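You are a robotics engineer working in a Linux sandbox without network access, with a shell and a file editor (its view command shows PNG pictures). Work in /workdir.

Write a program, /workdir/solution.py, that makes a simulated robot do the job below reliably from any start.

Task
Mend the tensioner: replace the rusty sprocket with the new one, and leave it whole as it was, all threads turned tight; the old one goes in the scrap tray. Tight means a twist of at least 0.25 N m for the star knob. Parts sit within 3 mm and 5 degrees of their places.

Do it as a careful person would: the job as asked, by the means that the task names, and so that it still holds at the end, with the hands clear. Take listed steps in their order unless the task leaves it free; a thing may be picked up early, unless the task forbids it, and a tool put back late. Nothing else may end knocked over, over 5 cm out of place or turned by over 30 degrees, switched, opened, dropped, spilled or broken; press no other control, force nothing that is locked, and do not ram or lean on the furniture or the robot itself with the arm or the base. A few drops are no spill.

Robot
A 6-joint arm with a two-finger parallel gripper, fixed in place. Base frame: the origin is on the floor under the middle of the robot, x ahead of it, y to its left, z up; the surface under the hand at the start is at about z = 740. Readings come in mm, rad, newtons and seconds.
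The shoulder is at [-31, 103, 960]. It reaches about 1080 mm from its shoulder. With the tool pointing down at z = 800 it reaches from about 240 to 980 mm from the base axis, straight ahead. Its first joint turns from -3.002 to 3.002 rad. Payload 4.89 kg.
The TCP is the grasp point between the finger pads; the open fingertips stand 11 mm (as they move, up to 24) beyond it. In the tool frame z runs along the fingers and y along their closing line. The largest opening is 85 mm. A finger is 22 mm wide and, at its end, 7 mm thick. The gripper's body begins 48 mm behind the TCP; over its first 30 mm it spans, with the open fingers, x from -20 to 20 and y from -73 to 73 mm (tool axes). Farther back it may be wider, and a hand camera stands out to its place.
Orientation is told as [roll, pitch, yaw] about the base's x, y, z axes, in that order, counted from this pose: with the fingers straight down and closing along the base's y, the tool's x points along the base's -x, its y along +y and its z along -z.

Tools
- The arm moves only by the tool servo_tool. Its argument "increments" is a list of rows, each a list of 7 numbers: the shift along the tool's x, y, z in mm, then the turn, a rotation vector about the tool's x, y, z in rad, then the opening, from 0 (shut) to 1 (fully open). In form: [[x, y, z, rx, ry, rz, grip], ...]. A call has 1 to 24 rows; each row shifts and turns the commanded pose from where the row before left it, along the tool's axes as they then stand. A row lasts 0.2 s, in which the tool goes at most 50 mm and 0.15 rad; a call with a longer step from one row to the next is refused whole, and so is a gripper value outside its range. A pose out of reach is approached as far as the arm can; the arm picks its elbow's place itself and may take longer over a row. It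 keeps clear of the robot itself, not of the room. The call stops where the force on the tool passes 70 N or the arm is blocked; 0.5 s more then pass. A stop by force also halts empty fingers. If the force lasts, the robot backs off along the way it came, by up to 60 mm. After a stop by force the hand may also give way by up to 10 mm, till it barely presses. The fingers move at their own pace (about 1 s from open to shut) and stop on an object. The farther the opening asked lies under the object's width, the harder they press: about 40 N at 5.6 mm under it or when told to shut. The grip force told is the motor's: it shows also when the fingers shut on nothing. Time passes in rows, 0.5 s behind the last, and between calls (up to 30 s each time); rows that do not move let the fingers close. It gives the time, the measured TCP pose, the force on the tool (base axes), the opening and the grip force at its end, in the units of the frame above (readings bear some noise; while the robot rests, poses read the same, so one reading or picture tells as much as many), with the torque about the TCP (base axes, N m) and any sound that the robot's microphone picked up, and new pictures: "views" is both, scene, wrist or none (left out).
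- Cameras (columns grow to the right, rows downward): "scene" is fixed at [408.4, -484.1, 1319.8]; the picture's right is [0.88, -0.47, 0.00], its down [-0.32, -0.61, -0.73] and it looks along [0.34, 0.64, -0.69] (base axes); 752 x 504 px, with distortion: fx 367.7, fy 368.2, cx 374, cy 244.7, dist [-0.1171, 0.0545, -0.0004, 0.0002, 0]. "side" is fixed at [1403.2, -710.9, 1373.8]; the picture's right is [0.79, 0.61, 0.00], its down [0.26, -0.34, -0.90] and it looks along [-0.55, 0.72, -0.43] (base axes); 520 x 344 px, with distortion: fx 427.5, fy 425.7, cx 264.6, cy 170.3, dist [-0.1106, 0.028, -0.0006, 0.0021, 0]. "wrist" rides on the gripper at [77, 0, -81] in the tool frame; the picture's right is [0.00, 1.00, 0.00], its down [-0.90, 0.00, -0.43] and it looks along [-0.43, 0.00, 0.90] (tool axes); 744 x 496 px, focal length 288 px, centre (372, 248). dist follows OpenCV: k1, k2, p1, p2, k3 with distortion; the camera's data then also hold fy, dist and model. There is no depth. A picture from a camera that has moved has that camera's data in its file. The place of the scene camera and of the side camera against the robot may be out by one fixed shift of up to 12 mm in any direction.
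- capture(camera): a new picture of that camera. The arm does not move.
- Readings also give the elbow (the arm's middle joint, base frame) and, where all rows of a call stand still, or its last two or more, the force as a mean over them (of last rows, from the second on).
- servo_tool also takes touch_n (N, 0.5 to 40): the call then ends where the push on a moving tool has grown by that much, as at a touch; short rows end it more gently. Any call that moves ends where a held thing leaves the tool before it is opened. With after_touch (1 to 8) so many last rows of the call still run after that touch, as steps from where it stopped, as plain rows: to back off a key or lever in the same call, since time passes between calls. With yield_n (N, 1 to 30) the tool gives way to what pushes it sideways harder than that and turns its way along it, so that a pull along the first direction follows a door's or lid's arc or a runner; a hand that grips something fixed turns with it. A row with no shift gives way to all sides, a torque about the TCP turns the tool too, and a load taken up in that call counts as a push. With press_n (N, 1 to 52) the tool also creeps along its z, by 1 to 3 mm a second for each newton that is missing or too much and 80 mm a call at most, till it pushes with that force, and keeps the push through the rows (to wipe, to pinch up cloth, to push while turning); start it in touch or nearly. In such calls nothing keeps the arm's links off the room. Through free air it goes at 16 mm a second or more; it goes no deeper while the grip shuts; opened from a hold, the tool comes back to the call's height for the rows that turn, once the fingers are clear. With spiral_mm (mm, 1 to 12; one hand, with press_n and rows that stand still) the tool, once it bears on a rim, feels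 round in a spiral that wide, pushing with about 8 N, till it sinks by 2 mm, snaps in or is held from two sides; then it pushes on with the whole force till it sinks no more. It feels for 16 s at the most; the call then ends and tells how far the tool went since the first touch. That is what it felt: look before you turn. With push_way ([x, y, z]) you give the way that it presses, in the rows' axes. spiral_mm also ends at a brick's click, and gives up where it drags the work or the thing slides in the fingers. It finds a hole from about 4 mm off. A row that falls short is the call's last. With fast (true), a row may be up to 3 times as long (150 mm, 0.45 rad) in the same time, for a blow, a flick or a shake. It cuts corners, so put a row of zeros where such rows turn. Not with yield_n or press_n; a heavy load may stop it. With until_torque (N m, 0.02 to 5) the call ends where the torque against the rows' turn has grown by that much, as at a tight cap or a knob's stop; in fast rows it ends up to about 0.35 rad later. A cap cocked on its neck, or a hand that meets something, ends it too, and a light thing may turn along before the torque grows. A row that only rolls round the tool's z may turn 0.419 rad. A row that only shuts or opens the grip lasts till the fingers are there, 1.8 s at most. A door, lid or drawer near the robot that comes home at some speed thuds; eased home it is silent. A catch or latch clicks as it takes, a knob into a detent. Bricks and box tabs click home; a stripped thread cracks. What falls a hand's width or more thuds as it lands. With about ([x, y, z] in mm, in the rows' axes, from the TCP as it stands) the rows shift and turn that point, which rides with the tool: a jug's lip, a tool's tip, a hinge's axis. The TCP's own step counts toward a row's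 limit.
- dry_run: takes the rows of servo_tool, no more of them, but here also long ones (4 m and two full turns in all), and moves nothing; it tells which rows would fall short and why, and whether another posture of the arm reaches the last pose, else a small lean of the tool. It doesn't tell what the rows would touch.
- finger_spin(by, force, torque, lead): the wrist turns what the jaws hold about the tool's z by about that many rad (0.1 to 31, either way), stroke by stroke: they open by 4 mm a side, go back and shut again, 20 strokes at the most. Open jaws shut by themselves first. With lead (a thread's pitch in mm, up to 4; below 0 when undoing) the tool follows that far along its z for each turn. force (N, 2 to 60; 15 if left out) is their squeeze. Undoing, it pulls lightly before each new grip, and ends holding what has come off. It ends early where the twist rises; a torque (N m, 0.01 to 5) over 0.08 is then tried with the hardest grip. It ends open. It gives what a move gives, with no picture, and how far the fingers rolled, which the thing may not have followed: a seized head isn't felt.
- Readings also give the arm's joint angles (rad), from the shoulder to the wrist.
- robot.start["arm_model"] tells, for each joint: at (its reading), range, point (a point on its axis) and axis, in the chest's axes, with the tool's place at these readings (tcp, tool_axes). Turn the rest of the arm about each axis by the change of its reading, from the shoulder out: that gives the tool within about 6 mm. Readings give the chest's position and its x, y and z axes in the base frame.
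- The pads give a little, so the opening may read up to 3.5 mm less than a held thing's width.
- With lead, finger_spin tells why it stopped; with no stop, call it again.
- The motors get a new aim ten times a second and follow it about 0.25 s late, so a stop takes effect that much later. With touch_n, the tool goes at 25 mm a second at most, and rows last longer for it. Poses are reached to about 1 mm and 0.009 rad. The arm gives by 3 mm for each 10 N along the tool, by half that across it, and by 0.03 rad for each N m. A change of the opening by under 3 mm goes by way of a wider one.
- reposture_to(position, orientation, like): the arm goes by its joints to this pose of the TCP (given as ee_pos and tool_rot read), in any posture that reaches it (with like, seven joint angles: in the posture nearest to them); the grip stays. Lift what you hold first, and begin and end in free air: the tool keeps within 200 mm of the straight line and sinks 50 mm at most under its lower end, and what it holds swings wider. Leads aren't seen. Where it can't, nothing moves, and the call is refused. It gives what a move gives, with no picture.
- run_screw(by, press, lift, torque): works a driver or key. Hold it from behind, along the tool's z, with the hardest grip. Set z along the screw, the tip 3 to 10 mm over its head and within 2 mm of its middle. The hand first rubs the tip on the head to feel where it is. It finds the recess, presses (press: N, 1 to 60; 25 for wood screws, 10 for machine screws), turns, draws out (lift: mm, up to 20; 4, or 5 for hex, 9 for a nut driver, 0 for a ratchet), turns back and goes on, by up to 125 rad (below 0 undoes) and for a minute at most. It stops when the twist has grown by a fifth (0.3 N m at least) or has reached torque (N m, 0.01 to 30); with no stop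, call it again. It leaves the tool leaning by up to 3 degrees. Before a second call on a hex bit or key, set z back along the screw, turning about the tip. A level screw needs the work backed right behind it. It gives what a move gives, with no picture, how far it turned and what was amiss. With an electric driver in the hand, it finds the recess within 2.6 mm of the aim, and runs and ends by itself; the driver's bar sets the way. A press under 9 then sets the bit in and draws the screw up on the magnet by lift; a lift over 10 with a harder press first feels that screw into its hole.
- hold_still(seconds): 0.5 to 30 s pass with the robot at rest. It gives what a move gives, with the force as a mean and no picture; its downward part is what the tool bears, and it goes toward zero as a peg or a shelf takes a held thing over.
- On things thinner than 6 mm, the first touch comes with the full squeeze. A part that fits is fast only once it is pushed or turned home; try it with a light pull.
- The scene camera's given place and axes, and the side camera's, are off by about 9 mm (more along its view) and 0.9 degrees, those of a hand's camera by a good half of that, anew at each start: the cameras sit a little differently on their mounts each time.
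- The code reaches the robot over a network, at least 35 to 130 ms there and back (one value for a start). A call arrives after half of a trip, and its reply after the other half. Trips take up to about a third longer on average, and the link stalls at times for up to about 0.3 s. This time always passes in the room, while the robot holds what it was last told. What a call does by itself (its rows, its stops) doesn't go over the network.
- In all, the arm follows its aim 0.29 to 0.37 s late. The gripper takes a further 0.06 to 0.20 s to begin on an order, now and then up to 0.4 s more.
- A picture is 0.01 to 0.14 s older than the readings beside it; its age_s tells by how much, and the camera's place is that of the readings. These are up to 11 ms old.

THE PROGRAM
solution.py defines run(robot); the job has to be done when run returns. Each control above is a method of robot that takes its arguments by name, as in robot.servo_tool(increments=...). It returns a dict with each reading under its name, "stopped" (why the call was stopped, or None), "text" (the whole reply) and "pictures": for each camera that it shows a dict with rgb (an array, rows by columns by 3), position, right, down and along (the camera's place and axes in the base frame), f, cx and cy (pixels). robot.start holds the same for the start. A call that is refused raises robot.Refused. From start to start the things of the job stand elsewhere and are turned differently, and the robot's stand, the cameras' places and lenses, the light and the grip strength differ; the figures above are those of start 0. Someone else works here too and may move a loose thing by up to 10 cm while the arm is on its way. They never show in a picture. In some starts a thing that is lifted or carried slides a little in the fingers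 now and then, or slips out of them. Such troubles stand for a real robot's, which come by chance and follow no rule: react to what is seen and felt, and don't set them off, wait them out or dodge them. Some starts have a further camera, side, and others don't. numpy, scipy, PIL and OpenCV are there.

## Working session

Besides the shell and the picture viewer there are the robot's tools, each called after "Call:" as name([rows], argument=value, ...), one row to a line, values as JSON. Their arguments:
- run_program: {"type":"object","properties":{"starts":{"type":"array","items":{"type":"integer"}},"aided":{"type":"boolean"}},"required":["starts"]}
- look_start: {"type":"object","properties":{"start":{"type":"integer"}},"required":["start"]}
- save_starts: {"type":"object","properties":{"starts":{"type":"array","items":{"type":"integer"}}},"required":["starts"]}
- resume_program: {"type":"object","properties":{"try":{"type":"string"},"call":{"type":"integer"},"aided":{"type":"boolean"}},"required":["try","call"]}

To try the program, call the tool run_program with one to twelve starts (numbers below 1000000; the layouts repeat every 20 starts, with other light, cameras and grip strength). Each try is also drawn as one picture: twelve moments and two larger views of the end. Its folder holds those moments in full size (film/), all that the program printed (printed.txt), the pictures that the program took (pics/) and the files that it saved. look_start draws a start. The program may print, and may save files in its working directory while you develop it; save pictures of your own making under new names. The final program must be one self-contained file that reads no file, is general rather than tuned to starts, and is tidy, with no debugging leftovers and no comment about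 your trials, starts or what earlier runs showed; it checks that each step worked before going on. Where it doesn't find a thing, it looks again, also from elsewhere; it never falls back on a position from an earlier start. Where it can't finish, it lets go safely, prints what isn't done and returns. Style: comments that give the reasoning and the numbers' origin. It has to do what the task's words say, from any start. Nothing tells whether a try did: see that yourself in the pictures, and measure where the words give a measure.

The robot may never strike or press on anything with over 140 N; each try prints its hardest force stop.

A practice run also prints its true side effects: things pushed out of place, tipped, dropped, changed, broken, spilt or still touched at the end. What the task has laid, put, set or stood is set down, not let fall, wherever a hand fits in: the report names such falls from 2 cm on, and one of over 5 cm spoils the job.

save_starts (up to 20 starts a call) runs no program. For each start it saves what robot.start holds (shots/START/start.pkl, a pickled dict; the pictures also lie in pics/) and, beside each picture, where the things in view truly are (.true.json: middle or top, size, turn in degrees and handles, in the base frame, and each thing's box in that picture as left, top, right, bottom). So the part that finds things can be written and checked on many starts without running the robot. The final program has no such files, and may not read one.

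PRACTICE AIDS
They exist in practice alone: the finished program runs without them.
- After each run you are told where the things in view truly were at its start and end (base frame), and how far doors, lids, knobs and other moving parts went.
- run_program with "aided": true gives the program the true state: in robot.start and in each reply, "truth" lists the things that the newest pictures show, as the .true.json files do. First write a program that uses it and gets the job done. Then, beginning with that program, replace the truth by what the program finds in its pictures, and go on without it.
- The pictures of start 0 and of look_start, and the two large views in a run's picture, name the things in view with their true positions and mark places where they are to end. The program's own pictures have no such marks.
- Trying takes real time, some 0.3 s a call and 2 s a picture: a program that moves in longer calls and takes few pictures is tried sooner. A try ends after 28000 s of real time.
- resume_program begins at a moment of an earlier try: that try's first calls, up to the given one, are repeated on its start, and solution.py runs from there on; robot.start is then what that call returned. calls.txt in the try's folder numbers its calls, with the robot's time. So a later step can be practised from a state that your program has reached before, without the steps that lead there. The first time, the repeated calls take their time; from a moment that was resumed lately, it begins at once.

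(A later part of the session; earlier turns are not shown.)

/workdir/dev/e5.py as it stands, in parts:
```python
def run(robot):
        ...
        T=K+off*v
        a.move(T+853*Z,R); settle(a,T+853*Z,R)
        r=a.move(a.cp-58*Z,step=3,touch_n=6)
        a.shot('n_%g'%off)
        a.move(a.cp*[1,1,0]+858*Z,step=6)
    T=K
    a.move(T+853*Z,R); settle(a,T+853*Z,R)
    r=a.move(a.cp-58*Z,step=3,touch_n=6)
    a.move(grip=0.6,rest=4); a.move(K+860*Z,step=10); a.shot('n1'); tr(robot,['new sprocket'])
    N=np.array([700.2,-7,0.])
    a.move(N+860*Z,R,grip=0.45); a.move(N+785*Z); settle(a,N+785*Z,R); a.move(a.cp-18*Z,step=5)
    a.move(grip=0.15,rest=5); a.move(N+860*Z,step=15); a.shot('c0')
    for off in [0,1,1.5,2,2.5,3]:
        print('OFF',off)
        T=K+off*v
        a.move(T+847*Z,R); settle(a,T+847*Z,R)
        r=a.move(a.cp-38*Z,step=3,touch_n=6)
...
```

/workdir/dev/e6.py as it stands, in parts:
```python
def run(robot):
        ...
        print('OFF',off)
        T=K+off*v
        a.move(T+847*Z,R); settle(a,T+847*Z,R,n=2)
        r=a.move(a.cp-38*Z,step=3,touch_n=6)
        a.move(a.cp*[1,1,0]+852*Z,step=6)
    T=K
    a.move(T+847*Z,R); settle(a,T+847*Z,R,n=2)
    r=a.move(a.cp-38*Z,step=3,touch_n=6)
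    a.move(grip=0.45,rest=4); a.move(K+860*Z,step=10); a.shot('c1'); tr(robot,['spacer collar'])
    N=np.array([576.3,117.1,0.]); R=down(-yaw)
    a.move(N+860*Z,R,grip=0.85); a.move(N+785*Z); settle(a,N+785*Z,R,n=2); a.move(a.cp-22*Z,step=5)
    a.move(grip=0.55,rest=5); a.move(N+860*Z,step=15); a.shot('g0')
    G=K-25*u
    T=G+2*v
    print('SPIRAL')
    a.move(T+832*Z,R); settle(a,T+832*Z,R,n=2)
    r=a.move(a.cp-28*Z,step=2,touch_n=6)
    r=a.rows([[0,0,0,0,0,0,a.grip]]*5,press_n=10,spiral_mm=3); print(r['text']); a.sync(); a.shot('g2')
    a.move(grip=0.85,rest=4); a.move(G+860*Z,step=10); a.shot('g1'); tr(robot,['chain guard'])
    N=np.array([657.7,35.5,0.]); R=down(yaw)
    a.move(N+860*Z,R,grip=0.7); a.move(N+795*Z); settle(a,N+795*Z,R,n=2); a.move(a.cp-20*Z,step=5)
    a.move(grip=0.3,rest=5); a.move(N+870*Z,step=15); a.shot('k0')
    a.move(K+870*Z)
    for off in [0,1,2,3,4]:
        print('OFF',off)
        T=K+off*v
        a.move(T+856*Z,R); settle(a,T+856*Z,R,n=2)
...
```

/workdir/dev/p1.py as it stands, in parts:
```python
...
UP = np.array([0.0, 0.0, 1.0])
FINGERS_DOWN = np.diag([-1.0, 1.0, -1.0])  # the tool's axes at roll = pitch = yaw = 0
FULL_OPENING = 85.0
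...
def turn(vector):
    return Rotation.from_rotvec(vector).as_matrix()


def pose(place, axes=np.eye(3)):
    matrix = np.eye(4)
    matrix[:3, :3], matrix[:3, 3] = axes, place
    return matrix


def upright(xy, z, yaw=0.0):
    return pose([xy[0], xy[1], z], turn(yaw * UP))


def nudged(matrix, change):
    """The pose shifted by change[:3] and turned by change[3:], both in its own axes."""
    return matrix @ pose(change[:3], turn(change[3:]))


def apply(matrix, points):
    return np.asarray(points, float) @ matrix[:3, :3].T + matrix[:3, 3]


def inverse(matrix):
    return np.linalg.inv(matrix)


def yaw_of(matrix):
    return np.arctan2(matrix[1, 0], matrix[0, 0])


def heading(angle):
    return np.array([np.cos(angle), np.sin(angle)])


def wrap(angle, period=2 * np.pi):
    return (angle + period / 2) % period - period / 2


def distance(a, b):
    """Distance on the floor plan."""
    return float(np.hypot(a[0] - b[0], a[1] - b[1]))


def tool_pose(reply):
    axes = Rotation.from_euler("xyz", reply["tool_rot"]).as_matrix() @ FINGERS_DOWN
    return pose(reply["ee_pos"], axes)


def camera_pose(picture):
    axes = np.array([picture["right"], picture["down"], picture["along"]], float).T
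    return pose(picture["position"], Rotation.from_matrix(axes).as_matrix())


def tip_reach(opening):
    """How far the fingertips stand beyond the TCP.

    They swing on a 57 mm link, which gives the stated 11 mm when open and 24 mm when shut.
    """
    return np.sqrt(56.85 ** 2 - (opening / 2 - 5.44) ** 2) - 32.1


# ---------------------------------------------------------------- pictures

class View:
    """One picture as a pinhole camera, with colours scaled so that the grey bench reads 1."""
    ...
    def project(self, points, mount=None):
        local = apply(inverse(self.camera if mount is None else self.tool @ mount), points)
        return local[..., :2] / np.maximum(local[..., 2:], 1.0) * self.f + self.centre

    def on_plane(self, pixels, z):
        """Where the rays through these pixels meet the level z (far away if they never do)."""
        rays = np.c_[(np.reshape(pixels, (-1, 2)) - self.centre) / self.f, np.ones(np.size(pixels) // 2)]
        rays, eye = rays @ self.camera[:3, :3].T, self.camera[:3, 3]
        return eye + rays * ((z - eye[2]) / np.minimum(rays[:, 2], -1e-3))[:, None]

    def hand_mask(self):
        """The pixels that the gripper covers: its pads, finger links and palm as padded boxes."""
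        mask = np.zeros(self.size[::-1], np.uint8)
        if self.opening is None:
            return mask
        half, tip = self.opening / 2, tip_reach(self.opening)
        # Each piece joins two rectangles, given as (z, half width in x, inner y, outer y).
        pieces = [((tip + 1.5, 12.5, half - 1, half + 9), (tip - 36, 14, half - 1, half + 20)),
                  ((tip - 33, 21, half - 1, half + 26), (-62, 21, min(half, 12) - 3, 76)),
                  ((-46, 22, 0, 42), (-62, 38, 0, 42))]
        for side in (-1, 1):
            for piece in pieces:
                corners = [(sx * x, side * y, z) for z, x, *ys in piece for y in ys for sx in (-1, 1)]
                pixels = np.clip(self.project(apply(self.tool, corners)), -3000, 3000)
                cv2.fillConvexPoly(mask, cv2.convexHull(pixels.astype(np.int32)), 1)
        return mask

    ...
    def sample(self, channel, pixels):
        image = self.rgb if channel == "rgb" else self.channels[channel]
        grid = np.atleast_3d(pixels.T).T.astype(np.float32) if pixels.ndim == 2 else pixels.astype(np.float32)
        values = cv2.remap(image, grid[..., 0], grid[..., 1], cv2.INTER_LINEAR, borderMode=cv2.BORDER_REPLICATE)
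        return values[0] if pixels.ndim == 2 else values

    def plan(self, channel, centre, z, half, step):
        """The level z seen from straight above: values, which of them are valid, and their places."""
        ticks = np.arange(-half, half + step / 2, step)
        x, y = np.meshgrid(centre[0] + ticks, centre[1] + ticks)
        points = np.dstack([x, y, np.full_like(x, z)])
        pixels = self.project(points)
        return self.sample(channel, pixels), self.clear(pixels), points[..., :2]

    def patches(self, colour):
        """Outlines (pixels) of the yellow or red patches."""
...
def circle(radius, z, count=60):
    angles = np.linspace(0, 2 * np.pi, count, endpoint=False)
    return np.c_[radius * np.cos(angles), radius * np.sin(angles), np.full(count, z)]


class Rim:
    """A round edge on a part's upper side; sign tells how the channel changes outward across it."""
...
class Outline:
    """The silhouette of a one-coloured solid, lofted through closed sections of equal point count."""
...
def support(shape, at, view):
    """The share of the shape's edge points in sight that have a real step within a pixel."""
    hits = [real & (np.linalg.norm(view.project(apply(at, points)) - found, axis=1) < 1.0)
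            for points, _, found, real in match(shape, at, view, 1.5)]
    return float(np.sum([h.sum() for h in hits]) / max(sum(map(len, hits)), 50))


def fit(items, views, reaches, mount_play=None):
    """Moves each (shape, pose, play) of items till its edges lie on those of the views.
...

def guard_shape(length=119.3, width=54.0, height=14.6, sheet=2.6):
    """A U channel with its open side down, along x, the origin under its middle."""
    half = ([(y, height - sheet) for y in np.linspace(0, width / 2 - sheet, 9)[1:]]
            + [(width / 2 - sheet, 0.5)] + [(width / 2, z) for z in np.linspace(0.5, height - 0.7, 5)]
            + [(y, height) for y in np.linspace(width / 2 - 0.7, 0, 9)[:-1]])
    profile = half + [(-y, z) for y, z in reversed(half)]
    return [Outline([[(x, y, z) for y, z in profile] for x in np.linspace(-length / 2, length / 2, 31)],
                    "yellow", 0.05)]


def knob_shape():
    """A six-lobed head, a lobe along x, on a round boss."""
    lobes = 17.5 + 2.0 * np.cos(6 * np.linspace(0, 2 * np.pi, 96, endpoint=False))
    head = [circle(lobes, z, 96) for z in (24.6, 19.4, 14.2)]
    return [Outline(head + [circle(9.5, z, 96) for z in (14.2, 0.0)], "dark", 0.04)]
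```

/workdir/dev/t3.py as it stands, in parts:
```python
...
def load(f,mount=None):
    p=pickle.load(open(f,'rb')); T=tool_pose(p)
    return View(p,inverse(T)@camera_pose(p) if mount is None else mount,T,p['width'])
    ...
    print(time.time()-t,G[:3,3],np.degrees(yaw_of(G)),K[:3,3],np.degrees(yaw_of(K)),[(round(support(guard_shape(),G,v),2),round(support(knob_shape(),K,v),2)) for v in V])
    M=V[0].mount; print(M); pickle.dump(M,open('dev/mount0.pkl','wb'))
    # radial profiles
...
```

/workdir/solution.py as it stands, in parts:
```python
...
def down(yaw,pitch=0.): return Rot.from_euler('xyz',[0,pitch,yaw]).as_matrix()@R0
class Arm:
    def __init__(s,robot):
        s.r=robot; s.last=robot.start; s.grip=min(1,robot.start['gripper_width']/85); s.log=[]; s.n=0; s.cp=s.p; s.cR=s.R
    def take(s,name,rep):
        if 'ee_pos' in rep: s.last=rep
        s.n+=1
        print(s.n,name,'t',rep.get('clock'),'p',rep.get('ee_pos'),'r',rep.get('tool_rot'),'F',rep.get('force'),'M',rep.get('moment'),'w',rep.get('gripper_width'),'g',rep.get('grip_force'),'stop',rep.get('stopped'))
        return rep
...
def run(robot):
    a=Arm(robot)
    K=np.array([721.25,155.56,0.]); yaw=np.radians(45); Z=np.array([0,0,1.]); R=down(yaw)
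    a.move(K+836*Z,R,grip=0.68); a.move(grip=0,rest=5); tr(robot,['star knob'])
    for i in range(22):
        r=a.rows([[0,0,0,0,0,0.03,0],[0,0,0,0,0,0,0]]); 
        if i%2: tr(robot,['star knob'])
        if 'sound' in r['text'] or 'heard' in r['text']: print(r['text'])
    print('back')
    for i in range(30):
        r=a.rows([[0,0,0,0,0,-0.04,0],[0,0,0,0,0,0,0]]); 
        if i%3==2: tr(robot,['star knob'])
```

View /workdir/v/a.png

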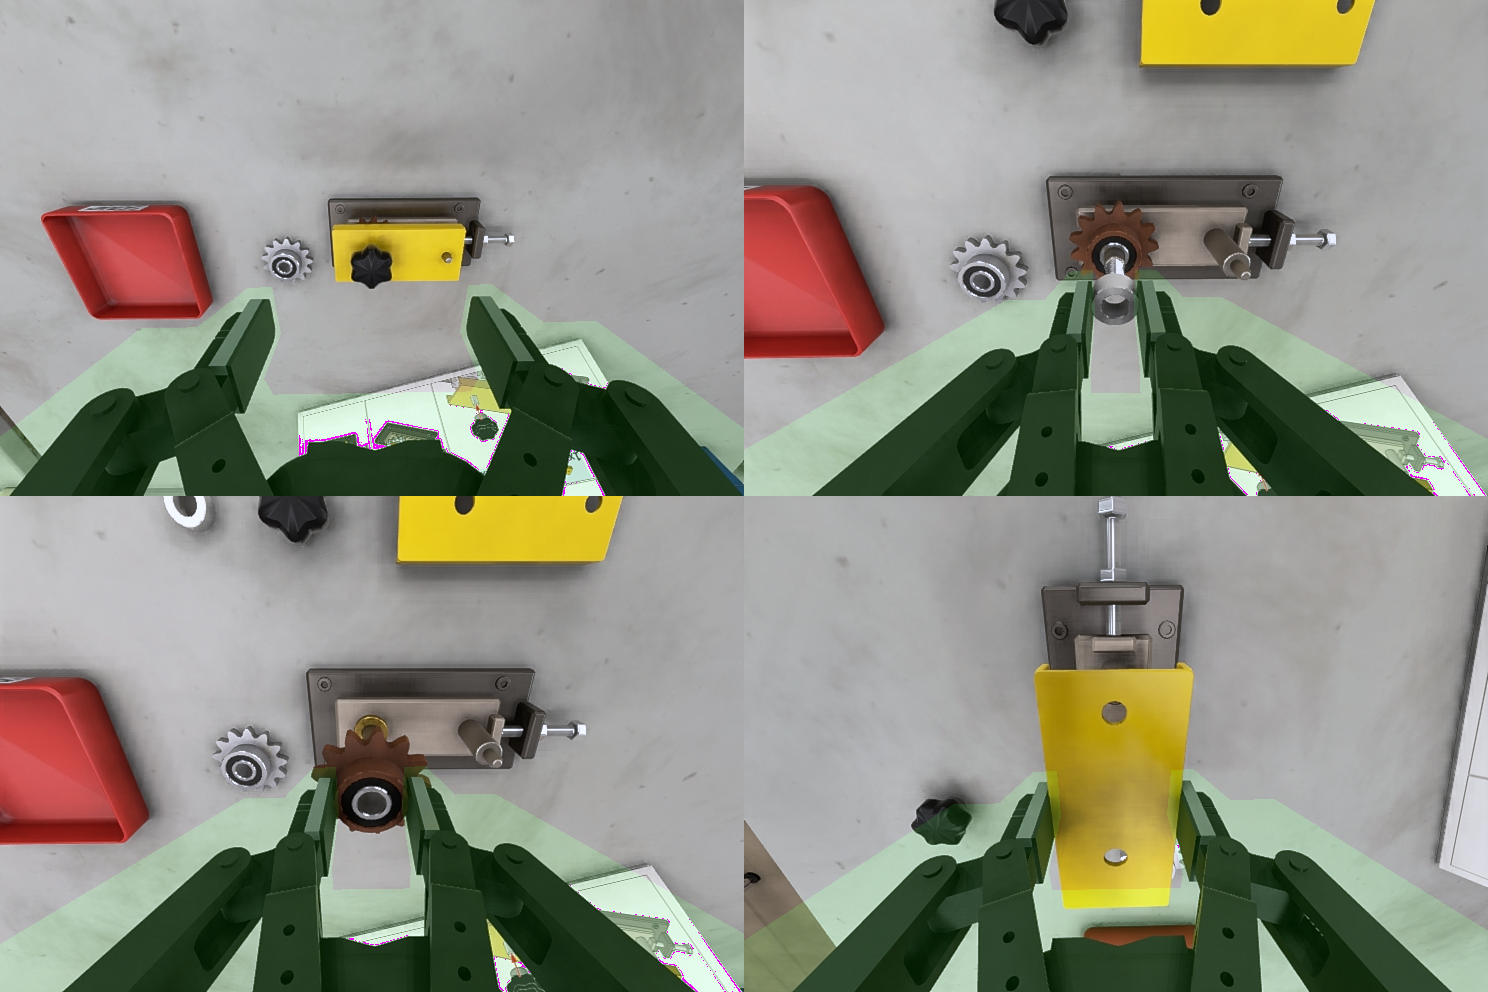

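```bash
cd /workdir; python3 - <<'EOF'
import sys; sys.path.insert(0,'dev')
from t3 import *
M=pickle.load(open('dev/mount0.pkl','rb')); v=load('runs/005_start0/shot_r3.pkl',M); F=inverse(upright([721.25,155.56],740,-np.pi/4))
for px,z in [((307,173),750),((535,173),750),((314,272),750),((341,204),760),((498,204),760),((587,234),770),((543,212),780)]: print(px,apply(F,v.on_plane(np.array(px),z)[0]))
s=open('dev/p1.py').read()
a=s.index('def guard_shape'); s=s[:a]
s=s.replace("((tip - 33, 21, half - 1, half + 26), (-62, 21, min(half, 12) - 3, 76))","((tip - 37, 19, half - 1, half + 24), (-62, 19, min(half, 12) - 3, 72))").replace("((-46, 22, 0, 42), (-62, 38, 0, 42))","((-52, 21, 0, 42), (-64, 38, 0, 42))")
s=s.replace('''        grid = np.atleast_3d(pixels.T).T.astype(np.float32) if pixels.ndim == 2 else pixels.astype(np.float32)
''','''        grid = (pixels[None] if pixels.ndim == 2 else pixels).astype(np.float32)
''')
open('dev/p1.py','w').write(s)
EOF
cat > dev/p2.py <<'EOF'
# ---------------------------------------------------------------- the parts
# Sizes are measured off the parts, in mm. A part's origin is under its middle; heights of the
# tensioner are above the bench, and its own frame has x from the guard's pin toward the axle.

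STUD_TOP = 75.5      # the axle ends in an M10 stud
PITCH = 1.5          # of M10
THREAD = 8.5         # how far over its seat the knob stands when its thread begins to take
GUARD_HOLES = (25.0, -45.0)  # along the guard: for the axle, for the pin
TRAY_HALF, TRAY_RIM, TRAY_FLOOR = 65.0, 30.0, 4.0


def guard_shape(length=119.3, width=54.0, height=14.6, sheet=2.6):
    """A U channel along x with its open side down."""
    half = ([(y, height - sheet) for y in np.linspace(0, width / 2 - sheet, 9)[1:]]
            + [(width / 2 - sheet, 0.5)] + [(width / 2, z) for z in np.linspace(0.5, height - 0.7, 5)]
            + [(y, height) for y in np.linspace(width / 2 - 0.7, 0, 9)[:-1]])
    profile = half + [(-y, z) for y, z in reversed(half)]
    return [Outline([[(x, y, z) for y, z in profile] for x in np.linspace(-length / 2, length / 2, 31)],
                    "yellow", 0.05)]


def knob_shape():
    """A six-lobed head, a lobe along x, on a round boss."""
    lobes = 17.5 + 2.0 * np.cos(6 * np.linspace(0, 2 * np.pi, 96, endpoint=False))
    head = [circle(lobes, z, 96) for z in (24.6, 19.4, 14.2)]
    return [Outline(head + [circle(9.5, z, 96) for z in (14.2, 0.0)], "dark", 0.03)]


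def tray_shape():
    """A square with rounded corners."""
    around = circle(1.0, 0.0, 80)
    radius = TRAY_HALF / np.sum(np.abs(around) ** 12, axis=1) ** (1 / 12)
    return [Outline([circle(radius, z, 80) for z in (0.0, TRAY_RIM)], "red", 0.04)]


@dataclass(eq=False)
class Part:
    name: str
    shape: list
    half: tuple     # half its length and width
    height: float
    width: float    # between the pads, where it is gripped
    tips: float     # the fingertips' height over its foot when it is gripped
    seat: float     # its foot's height when it is mounted
    period: float   # the turn after which it grips the same; 0 for round parts


# A sprocket shows as the black seal of its bearing, between two metal races.
SEAL = [Rim(8.8, 20.0, -1, 0.05), Rim(13.5, 20.0, 1, 0.015)]
KNOB = Part("star knob", knob_shape(), (20, 20), 27.5, 39.0, 11.0, 60.7, np.pi / 3)
GUARD = Part("chain guard", guard_shape(), (60, 27), 14.6, 54.0, 3.0, 46.1, np.pi)
# The collar mirrors what is over it, so it may be lighter or darker than what is around it.
COLLAR = Part("spacer collar", [Rim(6.25, 12.0, 0, 0.02), Rim(11.0, 12.0, 0, 0.02)], (11, 11), 12.0, 22.0, 2.5, 46.0, 0)
OLD = Part("rusty sprocket", SEAL, (29, 29), 20.0, 33.5, 9.5, 26.0, 0)
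NEW = Part("new sprocket", SEAL, (29, 29), 20.0, 33.5, 9.5, 26.0, 0)
TRAY = Part("scrap tray", tray_shape(), (TRAY_HALF, TRAY_HALF), TRAY_RIM, 0, 0, 0, np.pi / 2)


# ---------------------------------------------------------------- finding parts in a picture

def peaks(score, places, count, gap):
    """The places of the highest local maxima, best first; gap is in cells."""
    top = (score >= cv2.dilate(score, np.ones((gap, gap)))) & (score > 0)
    return places[top][np.argsort(-score[top])[:count]]


def ring_guesses(part, view, centre, z, half):
    """Places where the picture's gradients run radially all round each of the part's rims."""
    light, valid, places = view.plan("light", centre, z + part.height, half, 0.8)
    light = cv2.GaussianBlur(light, (0, 0), 0.8)
    gx, gy = (cv2.Scharr(light, cv2.CV_32F, *axis) / 32 for axis in ((1, 0), (0, 1)))
    size = np.hypot(gx, gy) + 0.02  # so that faint steps count less and strong ones no more
    gx, gy = gx / size * valid, gy / size * valid
    x, y = np.meshgrid(*[np.arange(-20, 21) * 0.8] * 2)
    angle, score = np.arctan2(y, x), np.inf
    for rim in part.shape:
        ring = np.exp(-0.5 * ((np.hypot(x, y) - rim.radius) / 0.6) ** 2)
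        # Where the step may go either way, the doubled angle makes both ways count alike.
        fields, order = ((gx * rim.sign, gy * rim.sign), 1) if rim.sign else ((gx * gx - gy * gy, 2 * gx * gy), 2)
        votes = sum(cv2.filter2D(field.astype(np.float32), -1, ring * wave(order * angle) / ring.sum())
                    for field, wave in zip(fields, (np.cos, np.sin)))
        score = np.minimum(score, votes)
    return [upright(xy, z) for xy in peaks(score - 0.1, places, 4, 9)]


def knob_guesses(view, centre, z, half):
    """Places of black patches of the head's size, each with the head's turn."""
    dark, valid, places = view.plan("dark", centre, z + 21, half, 1.0)
    black = ((dark > 0.6) & valid).astype(np.float32)
    radius = np.hypot(*np.meshgrid(*[np.arange(-32, 33)] * 2))
    disc, ring = radius < 17, (radius > 25) & (radius < 32)
    score = cv2.filter2D(black, -1, disc / disc.sum() - ring / ring.sum())
    guesses = []
    for xy in peaks(score - 0.3, places, 3, 21):
        turns = [upright(xy, z, yaw) for yaw in np.arange(6) * KNOB.period / 6]
        lobes = [view.sample("dark", view.project(apply(at, circle(18.0, 22.0, 6)))).mean() for at in turns]
        guesses.append(turns[int(np.argmax(lobes))])
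    return guesses


def box_guesses(part, view, z):
    """Poses of the yellow or red patches, those whose size is nearest to the part's first."""
    guesses = []
    for patch in view.patches(part.shape[0].channel):
        points = view.on_plane(patch, z + 0.7 * part.height)[:, :2]
        middle, size, angle = cv2.minAreaRect(points.astype(np.float32))
        if size[0] < size[1]:
            size, angle = size[::-1], angle + 90
        misfit = np.abs(np.log(np.maximum(size, 1) / (2 * np.array(part.half) + 5))).sum()
        if misfit < 1.2:
            guesses.append((misfit, upright(middle, z, np.radians(angle))))
    return [at for _, at in sorted(guesses, key=lambda guess: guess[0])]


def facing_axle(view, guard):
    """The guard's pose with x toward its axle hole, told by where its top is not yellow."""
    both = [guard, nudged(guard, np.pi * np.r_[0, 0, 0, UP])]
    spots = np.concatenate([circle(2.0, GUARD.height, 8) + [x, 0, 0] for x in GUARD_HOLES])
    return min(both, key=lambda at: view.sample("yellow", view.project(apply(at, spots))).mean())


def is_rusty(view, sprocket):
    r, g, b = np.median(view.sample("rgb", view.project(apply(sprocket, circle(20.5, 7.0)))), axis=0)
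    return r > 1.35 * g and r > 1.5 * b


def refine(part, view, at, play=4.0, reaches=(5, 3, 2, 2)):
    """The pose of an upright part at a known height, and how well the picture bears it out."""
    at, = fit([(part.shape, at, [play, play, 0, 0, 0, 0.2 if part.period else 0])], [view], reaches)
    share = support(part.shape, at, view)
    if part in (OLD, NEW) and is_rusty(view, at) != (part is OLD):
        share = 0.0
    return at, share


def detect(part, view, centre, z, half):
    """All poses within half of centre at which the part stands upright on the level z, best first."""
    if part in (GUARD, TRAY):
        guesses = [at for at in box_guesses(part, view, z) if distance(at[:3, 3], centre) < 1.5 * half]
        fits = [refine(part, view, at, 10.0, (14, 9, 5, 3, 2)) for at in guesses[:3]]
    else:
        guesses = knob_guesses(view, centre, z, half) if part is KNOB else ring_guesses(part, view, centre, z, half)
        fits = [refine(part, view, at, 2.0, (3, 2, 2)) for at in guesses]
    least = 0.3 if part is TRAY else 0.6
    poses = [at for at, share in sorted(fits, key=lambda f: -f[1]) if share > least]
    return [facing_axle(view, at) for at in poses] if part is GUARD else poses


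# ---------------------------------------------------------------- the arm

class Trouble(Exception):
    """A step has not worked, but may be tried again."""


class Impasse(Exception):
    """The job cannot be finished."""


class Arm:
    """Moves to absolute poses. Rows count from the commanded pose, so that pose is tracked here."""

    def __init__(self, robot):
        self.robot, self.reading = robot, robot.start
        self.aim = self.state
        self.opening = self.reading["gripper_width"]
        self.mount = inverse(self.tool) @ camera_pose(self.picture())

    @property
    def tool(self):
        return tool_pose(self.reading)

    @property
    def state(self):
        """The measured x, y, z, roll, pitch and yaw."""
        state = np.r_[self.reading["ee_pos"], self.reading["tool_rot"]]
        state[5] = self.unwound(state[5])
        return state

    def unwound(self, yaw):
        """The yaw counted on from the first joint's, so that no turn runs into the wrist's stop."""
        first = self.reading["joint angles"][0]
        return first + wrap(yaw - first)

    def holds(self, part):
        return self.reading["grip_force"] > 5 and abs(self.reading["gripper_width"] - part.width) < 4.5

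    def picture(self, camera="wrist"):
        return self.robot.capture(camera=camera)["pictures"][camera]

    def look(self):
        return View(self.picture(), self.mount, self.tool, self.reading["gripper_width"])

    def send(self, rows, **options):
        grip = float(np.clip(self.opening / FULL_OPENING, 0, 1))
        self.reading = self.robot.servo_tool(increments=[[*map(float, row), grip] for row in rows], **options)
        return self.reading["stopped"]

    def move(self, xy=None, z=None, yaw=None, pitch=0.0, opening=None, step=40.0, touch=None):
        """Goes straight to a pose, in rows of step mm; returns why it stopped short, or None."""
        goal = self.aim.copy()
        goal[:2] = goal[:2] if xy is None else xy[:2]
        goal[2] = goal[2] if z is None else z
        goal[3:] = 0.0, pitch, goal[5] if yaw is None else self.unwound(yaw)
        self.opening = self.opening if opening is None else opening
        way = goal - self.aim
        count = int(np.ceil(max(np.linalg.norm(way[:3]) / step, np.abs(way[3:]).sum() / 0.14, 1)))
        states = self.aim + np.outer(np.linspace(0, 1, count + 1), way)
        poses = [tool_pose({"ee_pos": s[:3], "tool_rot": s[3:]}) for s in states]
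        steps = [inverse(a) @ b for a, b in zip(poses, poses[1:])]
        rows = [np.r_[s[:3, 3], Rotation.from_matrix(s[:3, :3]).as_rotvec()] for s in steps]
        rows.append(np.zeros(6))  # lets the arm come to rest
        for first in range(0, len(rows), 24):
            stopped = self.send(rows[first:first + 24], **({"touch_n": touch} if touch else {}))
            if stopped:
                # The commanded pose stays on the line, about as far along as the tool got.
                scale = np.r_[1, 1, 1, 300, 300, 300] ** 2
                share = np.sum((self.state - self.aim) * way * scale) / max(np.sum(way * way * scale), 1e-9)
                self.aim = self.aim + share * way
                if np.linalg.norm((self.state - self.aim)[:3]) > 3:
                    self.aim = self.state
                return stopped
        self.aim = goal
        return None

    def go(self, *args, **options):
        """A move through free air."""
        stopped = self.move(*args, **options)
        if stopped:
            raise Trouble(f"a move ended early ({stopped})")

    def settle(self, xy, z, yaw=None, pitch=0.0, within=0.3):
        """Poses are reached to 1 mm but read to 0.1 mm, so the error is fed back a few times."""
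        yaw = self.aim[5] if yaw is None else yaw
        for _ in range(7):
            self.go(xy, z, yaw, pitch, step=15)
            error = self.state - self.aim
            tilted = np.abs(error[3:]) > 0.006
            if np.hypot(*error[:2]) < within and np.abs(error[3:]).max() < 0.012:
                return
            self.aim = self.aim + error * np.r_[0.6, 0.6, 0.3, 0.5 * tilted]

    def fingers(self, opening):
        self.opening = opening
        return self.send([np.zeros(6)] * 3)

    def spin(self, **options):
        self.reading = self.robot.finger_spin(**options)
        self.aim = self.state
        self.opening = 0.0 if self.reading["grip_force"] > 5 else self.reading["gripper_width"]
        return self.reading["stopped"]

    def feel_in(self):
        """Lets a part that bears on a rim feel round for its hole."""
        self.send([np.zeros(6)] * 5, press_n=10, spiral_mm=4)
        self.aim = self.state
EOF
cat > dev/p3.py <<'EOF'


# ---------------------------------------------------------------- the job

BENCH_GUESS = 740.0  # from the robot's description; measured once the tensioner is found
REACH = 960.0        # of the hand pointing down, with a margin
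TRAVEL = 130.0       # the empty hand's TCP over the bench: its tips then clear the knob by 17 mm
CARRY = STUD_TOP + 10  # a carried part's foot over the bench
TIGHT = 0.42         # N m: well over the 0.25 asked, under the 0.6 at which the pads slip


def within_reach(xy, radius):
    return np.asarray(xy[:2]) * min(1.0, radius / np.hypot(*xy[:2]))


class Job:
    def __init__(self, robot):
        self.robot, self.arm = robot, Arm(robot)
        self.bench = BENCH_GUESS
        self.frame = None    # the tensioner's frame, on the bench under the axle
        self.ahead = 0.0     # the hand's usual yaw: across the tensioner, its camera on the robot's side
        self.stack = [OLD, COLLAR, GUARD, KNOB]  # what is on the axle, from below
        self.seen = {}       # where the loose things last were
        self.held = None     # the part in the hand
        self.grasp = None    # its pose in the tool's frame

    # ------------------------------------------------------------ getting about

    @property
    def axle(self):
        return self.frame[:2, 3]

    def seat(self, part):
        """The part's pose when it is mounted."""
        return self.frame @ pose([-GUARD_HOLES[0] if part is GUARD else 0.0, 0.0, part.seat])

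    def travel(self, xy, z, yaw, pitch=0.0, opening=None):
        """Up, across and down, so that the empty hand passes over all that is on the bench."""
        arm, safe = self.arm, self.bench + TRAVEL
        if arm.aim[2] < safe - 1:
            arm.go(z=safe, pitch=arm.aim[4], step=20)
        arm.go(xy, max(z, safe), yaw, pitch, opening)
        if z < safe:
            arm.go(z=z, pitch=pitch, step=20)

    def overlook(self, xy, height=200.0):
        """A picture from above with xy in the middle of what the fingers leave free.

        The hand stays on the near side of the instruction card, which leans behind the tensioner.
        """
        forward = heading(self.ahead)
        spot = xy[:2] + 20 * forward
        spot = spot - max(0.0, (spot - self.axle) @ forward - 130) * forward
        self.travel(within_reach(spot, 880), self.bench + height, self.ahead, opening=FULL_OPENING)
        return self.arm.look()

    def obstacles(self, but=None):
        """What stands on the bench, as boxes: pose of the foot, half length, half width, height."""
        boxes = [(self.frame @ pose([-36, 0, 0]), 82, 41, 22),    # the base plate
                 (self.frame @ pose([-125, 0, 0]), 40, 20, 42),   # the adjusting bolt and its bracket
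                 (self.frame @ pose([-70, 0, 0]), 9, 9, 70),      # the pin
                 (self.frame, 7, 7, STUD_TOP)]
        standing = [(part, self.seat(part)) for part in self.stack] + list(self.seen.items())
        return boxes + [(at, *part.half, part.height) for part, at in standing if part is not but]

    def room(self, part, at, yaw):
        """The least gap between the hand, about to grip the part at this pose, and anything else."""
        half = part.width / 2 + 8
        # The hand's half widths in x and y at some heights over its fingertips.
        levels = [(0, 11, half + 7), (20, 11, half + 13), (38, 19, half + 24), (60, 20, 68), (75, 20, 73)]
        points = [(sx * x, sy * y, part.tips + z) for z, x, y in levels
                  for sx in (-1, 1) for sy in np.linspace(-1, 1, 9)]
        points = apply(upright(at[:2, 3], at[2, 3], yaw), points)
        gaps = [np.linalg.norm(np.maximum(np.abs(apply(inverse(box), points)) - size, 0), axis=1).min()
                for box, *size in self.obstacles(but=part)]
        return min(gaps)

    def grip_yaw(self, part, at):
        """Of the yaws that grip the part, the one nearest to the usual that leaves the hand room."""
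        period = part.period or np.pi / 12
        base = wrap(yaw_of(at) - self.ahead, period) if part.period else 0.0
        turns = [t for t in base + period * np.arange(-7, 8) if abs(t) < 1.75]
        if part in self.stack:
            return self.ahead + min(turns, key=lambda t: abs(t) + abs(self.arm.unwound(self.ahead + t)
                                                                     - self.arm.unwound(0.0)) * 0)
        return self.ahead + max(turns, key=lambda t: min(self.room(part, at, self.ahead + t), 15) - 2 * abs(t))

    # ------------------------------------------------------------ finding the tensioner

    def find_tensioner(self):
        """Looks with the hand's camera at whatever any camera shows that may be the guard."""
        arm, level = self.arm, self.bench + GUARD.seat
        views = [View(picture, camera_pose(picture)) for name, picture in self.robot.start["pictures"].items()
                 if name != "wrist"] + [arm.look()]
        hints = [at[:2, 3] for view in views for at in box_guesses(GUARD, view, level)[:3]]
        hints = [xy for xy in hints if 300 < np.hypot(*xy) < REACH]
        # Hints on which several cameras agree come first; the card shows yellow guards too.
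        hints.sort(key=lambda xy: np.hypot(*xy) - 1000 * sum(distance(xy, other) < 70 for other in hints))
        first = np.arctan2(arm.aim[1], arm.aim[0])
        hints += [650 * heading(first + t) for t in (0, -0.6, 0.6, -1.2, 1.2)]
        for hint in hints:
            # Till the tensioner is sure, the hand stays high and near the robot, and only leans to look.
            spot = within_reach(hint, min(np.hypot(*hint) - 60, 520))
            lean = np.arctan2(distance(spot, hint) + 80, 330) - 0.35
            if arm.move(spot, self.bench + 290, np.arctan2(hint[1], hint[0]), -lean, FULL_OPENING):
                continue
            view = arm.look()
            for guess in box_guesses(GUARD, view, level)[:3]:
                guard, share = refine(GUARD, view, guess, 10.0, (10, 6, 3, 2))
                if share > 0.5 and np.hypot(*guard[:2, 3]) < REACH and self.measure(facing_axle(view, guard)):
                    return
        raise Impasse("the tensioner is nowhere to be seen")

    def measure(self, guard):
        """Fits guard, knob and the hand camera's mount together, to pictures from all round.

        The mount is given to some 5 mm only, and the parts' holes leave less than 1 mm of play.
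        """
        arm = self.arm
        across = heading(yaw_of(guard) + np.pi / 2)
        self.ahead = yaw_of(guard) + np.pi / 2 * np.sign(across @ guard[:2, 3])
        middle, views = apply(guard, [10, 0, 0])[:2], []
        # Turn, height, lean and stand-off. Turning shows the mount's offset across the tool, leaning
        # that along it; no edge lies along the pixel rows, where it would snap to them.
        for turned, height, lean, back in ((0.2, 200, 0, 20), (1.75, 135, 0, 0), (0.8, 150, -0.45, 30),
                                           (-0.25, 130, 0, -10), (-0.9, 170, 0.35, -70), (-1.75, 135, 0, 0)):
            yaw = self.ahead + turned
            arm.go(middle - back * heading(yaw), self.bench + height, yaw, lean)
            views.append(arm.look())
        mount_play = [6, 6, 6, 0.012, 0.012, 0.012]
        guard, = fit([(GUARD.shape, guard, [15, 15, 10, 0, 0, 0.1])], views, (24, 16, 10, 6, 3), mount_play)
        on_guard = guard @ pose([GUARD_HOLES[0], 0, GUARD.height])
        knobs = [refine(KNOB, views[3], nudged(on_guard, [0, 0, 0, 0, 0, t]), 1.0, (3, 2))
                 for t in np.arange(3) * KNOB.period / 3]
        knob = max(knobs, key=lambda f: f[1])[0]
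        guard, knob = fit([(GUARD.shape, guard, [3, 3, 3, 0, 0, 0.05]), (KNOB.shape, knob, [3, 3, 3, 0, 0, 0.2])],
                          views, (3, 2, 2), mount_play)
        shares = [np.median([support(part.shape, at, view) for view in views])
                  for part, at in ((GUARD, guard), (KNOB, knob))]
        if min(shares) < 0.6:
            return False
        arm.mount = views[0].mount
        self.bench = guard[2, 3] - GUARD.seat
        self.frame = upright(knob[:2, 3], self.bench, yaw_of(guard))
        self.ahead = yaw_of(guard) + np.pi / 2 * np.sign(across @ guard[:2, 3])
        return True

    # ------------------------------------------------------------ finding loose things

    def spot_in(self, part, view, centre, half):
        """The part's pose if this picture shows it near centre, on the bench or in the tray."""
        for level in (0.0, TRAY_FLOOR) if part is OLD else (0.0,):
            for at in detect(part, view, centre, self.bench + level, half):
                others = [(box, size) for box, *size in self.obstacles(but=part) if size[0] != TRAY_HALF]
                if part is TRAY or not any(np.all(np.abs(apply(inverse(box), at[:3, 3])[:2]) < size[:2])
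                                           for box, size in others):
                    return at
        return None

    def find(self, part):
        """Looks for a loose thing where it last was, then all over the bench near the tensioner."""
        last = [self.seen.pop(part)[:2, 3]] if part in self.seen else []
        forward, along = heading(self.ahead), self.frame[:2, 0]
        around = [self.axle + u * along + v * forward
                  for u, v in ((80, 60), (80, -130), (-180, -130), (-180, 60), (300, 60), (300, -130))]
        for xy in last + around:
            at = self.spot_in(part, self.overlook(xy), xy, 220)
            if at is not None:
                self.seen[part] = at
                return at
        raise Trouble(f"the {part.name} is not in sight")

    def free_spot(self, part):
        """The pose nearest to the axle at which the part and the hand find bare bench around them."""
        forward, along = heading(self.ahead), self.frame[:2, 0]
        for u, v in ((-20, -110), (-200, -110), (180, -110), (-20, -200)):
            centre = self.axle + u * along + v * forward
            rgb, valid, places = self.overlook(centre, 230).plan("rgb", centre, self.bench, 240, 2.0)
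            light = cv2.GaussianBlur(rgb.mean(axis=2), (0, 0), 0.8)
            steps = cv2.morphologyEx(light, cv2.MORPH_GRADIENT, np.ones((3, 3))) > 0.16
            tinted = cv2.blur(np.ptp(rgb, axis=2), (3, 3)) > 0.15 * light
            bare = np.pad(valid & ~steps & ~tinted & (light > 0.5), 1)
            gap = 2.0 * cv2.distanceTransform(bare.astype(np.uint8), cv2.DIST_L2, 5)[1:-1, 1:-1]
            # An oblong part needs that gap at both its ends as well.
            for end in (part.half[0] - part.half[1]) * np.outer((-1, 1), along) / 2.0:
                shift = np.float32([[1, 0, end[0]], [0, 1, end[1]]])
                gap = np.minimum(gap, cv2.warpAffine(2.0 * cv2.distanceTransform(
                    bare.astype(np.uint8), cv2.DIST_L2, 5)[1:-1, 1:-1], shift, gap.shape[::-1]))
            free = places[::4, ::4][gap[::4, ::4] > part.half[1] + 38]
            for xy in sorted(free, key=lambda xy: distance(xy, self.axle)):
                at = upright(xy, self.bench, yaw_of(self.frame))
                if 380 < np.hypot(*xy) < REACH - 100 and self.room(part, at, self.grip_yaw(part, at)) > 20:
                    return at
        raise Trouble(f"there is no free place for the {part.name}")

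    # ------------------------------------------------------------ gripping and carrying

    def grip_height(self, part, foot):
        return foot + part.tips + tip_reach(part.width)

    def close_on(self, part, at, yaw):
        """Lowers the open fingers round the part and shuts them."""
        arm, z = self.arm, self.grip_height(part, at[2, 3])
        arm.settle(at[:2, 3], arm.aim[2], yaw, within=0.7)
        if arm.move(z=z, step=5, touch=8):
            raise Trouble(f"the fingers met something on their way down to the {part.name}")
        arm.fingers(0.0)
        if not arm.holds(part):
            arm.fingers(part.width + 16)
            raise Trouble(f"the fingers did not find the {part.name}")
        self.take_hold(part, at)

    def take_hold(self, part, at):
        """Notes how the part, which was at this pose, sits in the shut fingers."""
        grasp = inverse(self.arm.tool) @ at
        grasp[1, 3] = 0.0  # the fingers centre it
        self.held, self.grasp = part, grasp
        self.seen.pop(part, None)
        self.grasp, _ = self.see_grasp([1.0, 0.3, 0, 0, 0, 0.03], (3, 2, 2))

    def see_grasp(self, play, reaches):
        """The held part's pose in the tool's frame as a new picture shows it; play is in tool axes."""
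        view, part = self.arm.look(), self.held
        level = pose(self.grasp[:3, 3], np.eye(3))
        shape = [Carried(edge, inverse(level) @ self.grasp) for edge in part.shape]
        play = list(play[:5]) + [play[5] if part.period else 0]
        at, = fit([(shape, view.tool @ level, play)], [view], reaches)
        return inverse(view.tool) @ at @ inverse(level) @ self.grasp, support(shape, at, view)

    def carry(self, **goal):
        """A move with the held part, which is checked to be there afterwards."""
        stopped = self.arm.move(**goal)
        if not self.arm.holds(self.held):
            part, self.held = self.held, None
            self.seen[part] = upright(self.arm.state[:2], self.bench)
            raise Trouble(f"the {part.name} has left the fingers")
        return stopped

    def foot(self):
        """The held part's pose in the base frame."""
        return self.arm.tool @ self.grasp

    def hand_for(self, at, yaw):
        """The TCP's place at which the held part has the place of at, with the hand at this yaw."""
        return at[:3, 3] - turn(yaw * UP) @ FINGERS_DOWN @ self.grasp[:3, 3]

    def bring_over(self, at, yaw):
        """Lifts the held part over the stud's height and takes it across to above at."""
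        place = self.hand_for(upright(at[:2, 3], self.bench + CARRY), yaw)
        if self.arm.aim[2] < place[2] - 1 and self.carry(z=place[2], step=6):
            raise Trouble(f"the {self.held.name} does not lift")
        self.carry(xy=place, z=place[2], yaw=yaw, step=25)

    def let_go(self):
        part, at = self.held, self.foot()
        self.arm.fingers(part.width + 16)
        self.held = None
        self.arm.go(z=self.bench + TRAVEL, step=12)
        return at

    def set_down(self, at, yaw):
        """Lowers the held part till it touches the level of at, and lets it go there."""
        part = self.held
        self.bring_over(at, yaw)
        z = self.hand_for(at, yaw)[2]
        if not self.carry(z=z + 14, step=5, touch=5):
            self.carry(z=z - 6, step=2, touch=3)
        if abs(self.foot()[2, 3] - at[2, 3]) > 5:
            raise Trouble(f"the {part.name} does not come to rest where it should")
        self.seen[part] = upright(self.let_go()[:2, 3], at[2, 3], yaw_of(at))

    def pick_up(self, part):
        """Grips a loose part. It is looked at from close by last of all, as it may have been moved."""
        at = self.find(part)
        for _ in range(4):
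            yaw = self.grip_yaw(part, at)
            self.travel(at[:2, 3], self.grip_height(part, at[2, 3]) + 36, yaw, opening=part.width + 16)
            near = self.spot_in(part, self.arm.look(), at[:2, 3], 40)
            if near is None:
                at = self.find(part)
                continue
            moved = distance(near[:2, 3], at[:2, 3]) > 4 or abs(wrap(yaw_of(near) - yaw_of(at), part.period or 1)) > 0.1
            self.seen[part] = at = near
            if not moved:
                return self.close_on(part, at, yaw + wrap(yaw_of(at) - yaw, part.period) if part.period else yaw)
        raise Trouble(f"the {part.name} is not where it was seen")

    # ------------------------------------------------------------ taking apart

    def on_axle(self, part, view):
        """The part's pose if the picture shows it on the axle."""
        seat = self.seat(part)
        if part is KNOB:
            guesses = [nudged(seat, [0, 0, up, 0, 0, t]) for up in (0, 4, 8) for t in np.arange(3) * KNOB.period / 3]
            at = max(guesses, key=lambda at: support(KNOB.shape, at, view))
            at, = fit([(KNOB.shape, at, [0.2, 0.2, 4, 0, 0, 0.3])], [view], (5, 3, 2, 2))
            share = support(KNOB.shape, at, view)
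        else:
            at, share = refine(part, view, seat, 1.0, (2, 2))
        return at if share > 0.5 and distance(at[:2, 3], seat[:2, 3]) < 2.5 else None

    def view_axle(self, yaw=None):
        self.travel(self.axle + 8 * heading(self.ahead), self.bench + TRAVEL - 12,
                    self.ahead if yaw is None else yaw, opening=FULL_OPENING)
        return self.arm.look()

    def over_knob(self):
        """Puts the open fingers round the knob on its stud, facing two of its flats; returns its pose."""
        at = self.on_axle(KNOB, self.view_axle())
        if at is None:
            raise Trouble("the star knob is not on its stud")
        yaw = self.ahead + wrap(yaw_of(at) - self.ahead, KNOB.period)
        z = self.grip_height(KNOB, at[2, 3])
        self.arm.go(self.axle, yaw=yaw, opening=KNOB.width + 18)
        self.arm.settle(self.axle, z + 22, yaw, within=0.5)
        if self.arm.move(z=z, step=5, touch=8):
            raise Trouble("the fingers met something on their way down to the star knob")
        return at

    def unscrew(self):
        """Turns the knob off its stud, and ends holding it."""
        arm = self.arm
        for _ in range(7):
            at = self.over_knob()
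            arm.spin(by=-31, force=20, torque=1.0, lead=-PITCH)
            if arm.holds(KNOB):
                at = upright(self.axle, arm.state[2] - self.grip_height(KNOB, 0.0) - 3, arm.state[5])
                self.held, self.grasp = KNOB, inverse(arm.tool) @ at
                self.grasp, _ = self.see_grasp([0.5, 0.3, 4, 0, 0, 0.3], (10, 6, 3, 2))
                return
        raise Trouble("the star knob does not come off")

    def lift_off(self, part):
        """Takes the topmost part off the axle and ends holding it."""
        if part is KNOB:
            self.unscrew()
        else:
            at = self.seat(part)
            yaw = self.ahead if part is not GUARD else min(
                (self.ahead + t for t in (-np.pi / 2, np.pi / 2)),
                key=lambda y: abs(wrap(y - np.arctan2(self.axle[1], self.axle[0]))))
            self.travel(at[:2, 3], self.bench + STUD_TOP + 30, yaw, opening=part.width + 16)
            self.close_on(part, at, yaw)
        self.stack.remove(part)

    def get(self, part):
        """Ends holding the part, from the axle if it is (back) on there, else from the bench."""
        if self.held is part:
            return
        if self.on_axle(part, self.view_axle()) is not None:
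            self.stack += [] if part in self.stack else [part]
            self.seen.pop(part, None)
            self.lift_off(part)
        else:
            self.stack = [other for other in self.stack if other is not part]
            self.pick_up(part)

    def put_aside(self, part):
        if self.held is part:
            self.set_aside()
        spot = self.free_spot(part)
        self.get(part)
        yaw = self.arm.aim[5] if part is GUARD else self.grip_yaw(part, spot)
        self.set_down(spot, yaw)

    def set_aside(self):
        raise Impasse("stuck with a part in the hand")

    def scrap(self):
        self.find(TRAY)
        self.get(OLD)
        for _ in range(4):
            tray = self.seen[TRAY]
            spot = upright(within_reach(tray[:2, 3], max(REACH - 20, np.hypot(*tray[:2, 3]) - 22)), self.bench + TRAY_FLOOR)
            self.bring_over(spot, self.ahead)
            now = self.spot_in(TRAY, self.arm.look(), tray[:2, 3], 150)
            if now is None or distance(now[:2, 3], tray[:2, 3]) < 8:
                break
            self.seen[TRAY] = now
        self.set_down(spot, self.ahead)
        old, tray = self.find(OLD), self.find(TRAY)
        if np.abs(apply(inverse(tray), old[:3, 3])[:2]).max() > TRAY_HALF - 20:
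            raise Trouble("the rusty sprocket is not in the tray")

    # ------------------------------------------------------------ putting together

    def mount(self, part):
        """Lowers the part over the stud till it bears on its seat (the knob: on its thread)."""
        arm = self.arm
        if self.held is not part:
            self.pick_up(part)
        seat = nudged(self.seat(part), [0, 0, THREAD if part is KNOB else 0, 0, 0, 0])

        def hand_yaw():
            return self.ahead if part is not GUARD else arm.state[5] + wrap(yaw_of(seat) - yaw_of(self.foot()))

        self.bring_over(seat, hand_yaw())
        grasp, share = self.see_grasp([3, 0.3, 3, 0, 0.05, 0.03], (8, 5, 3, 2, 2))
        self.note("slide", part.name, grasp[:3, 3] - self.grasp[:3, 3], share)
        yaw = hand_yaw()
        place = self.hand_for(seat, yaw)
        # The guard's holes are in its top, which may come down that much farther before they meet.
        above = self.bench + STUD_TOP + 2.5 - (11 if part is GUARD else 0) - seat[2, 3]
        arm.settle(place, place[2] + above, yaw)
        self.carry(z=place[2] - 4, step=3, touch=6)
        if self.foot()[2, 3] > seat[2, 3] + 2:
            arm.feel_in()
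        self.note("seated", part.name, self.foot()[:3, 3] - seat[:3, 3])
        if abs(self.foot()[2, 3] - seat[2, 3]) > 2:
            raise Trouble(f"the {part.name} does not go down to its seat")
        self.stack.append(part)
        if part is KNOB:
            return
        self.let_go()
        if self.on_axle(part, self.view_axle()) is None:
            raise Trouble(f"the {part.name} is not seen on its seat")

    def tighten(self):
        arm = self.arm
        self.held = None
        for _ in range(7):
            if arm.spin(by=31, force=15, torque=TIGHT, lead=PITCH):
                break
            self.over_knob()
        at = self.over_knob()
        self.note("knob", at[2, 3] - self.seat(KNOB)[2, 3])
        if at[2, 3] > self.seat(KNOB)[2, 3] + 1.5:
            raise Trouble("the star knob has not come down to the guard")
        arm.fingers(0.0)
        for _ in range(30):
            arm.move(yaw=arm.aim[5] - 0.025)
            twist = arm.reading["moment"][2]
            if twist >= TIGHT:
                break
        self.note("twist", twist)
        arm.fingers(KNOB.width + 18)

    def note(self, *what):
        pass

    def insist(self, step, *args):
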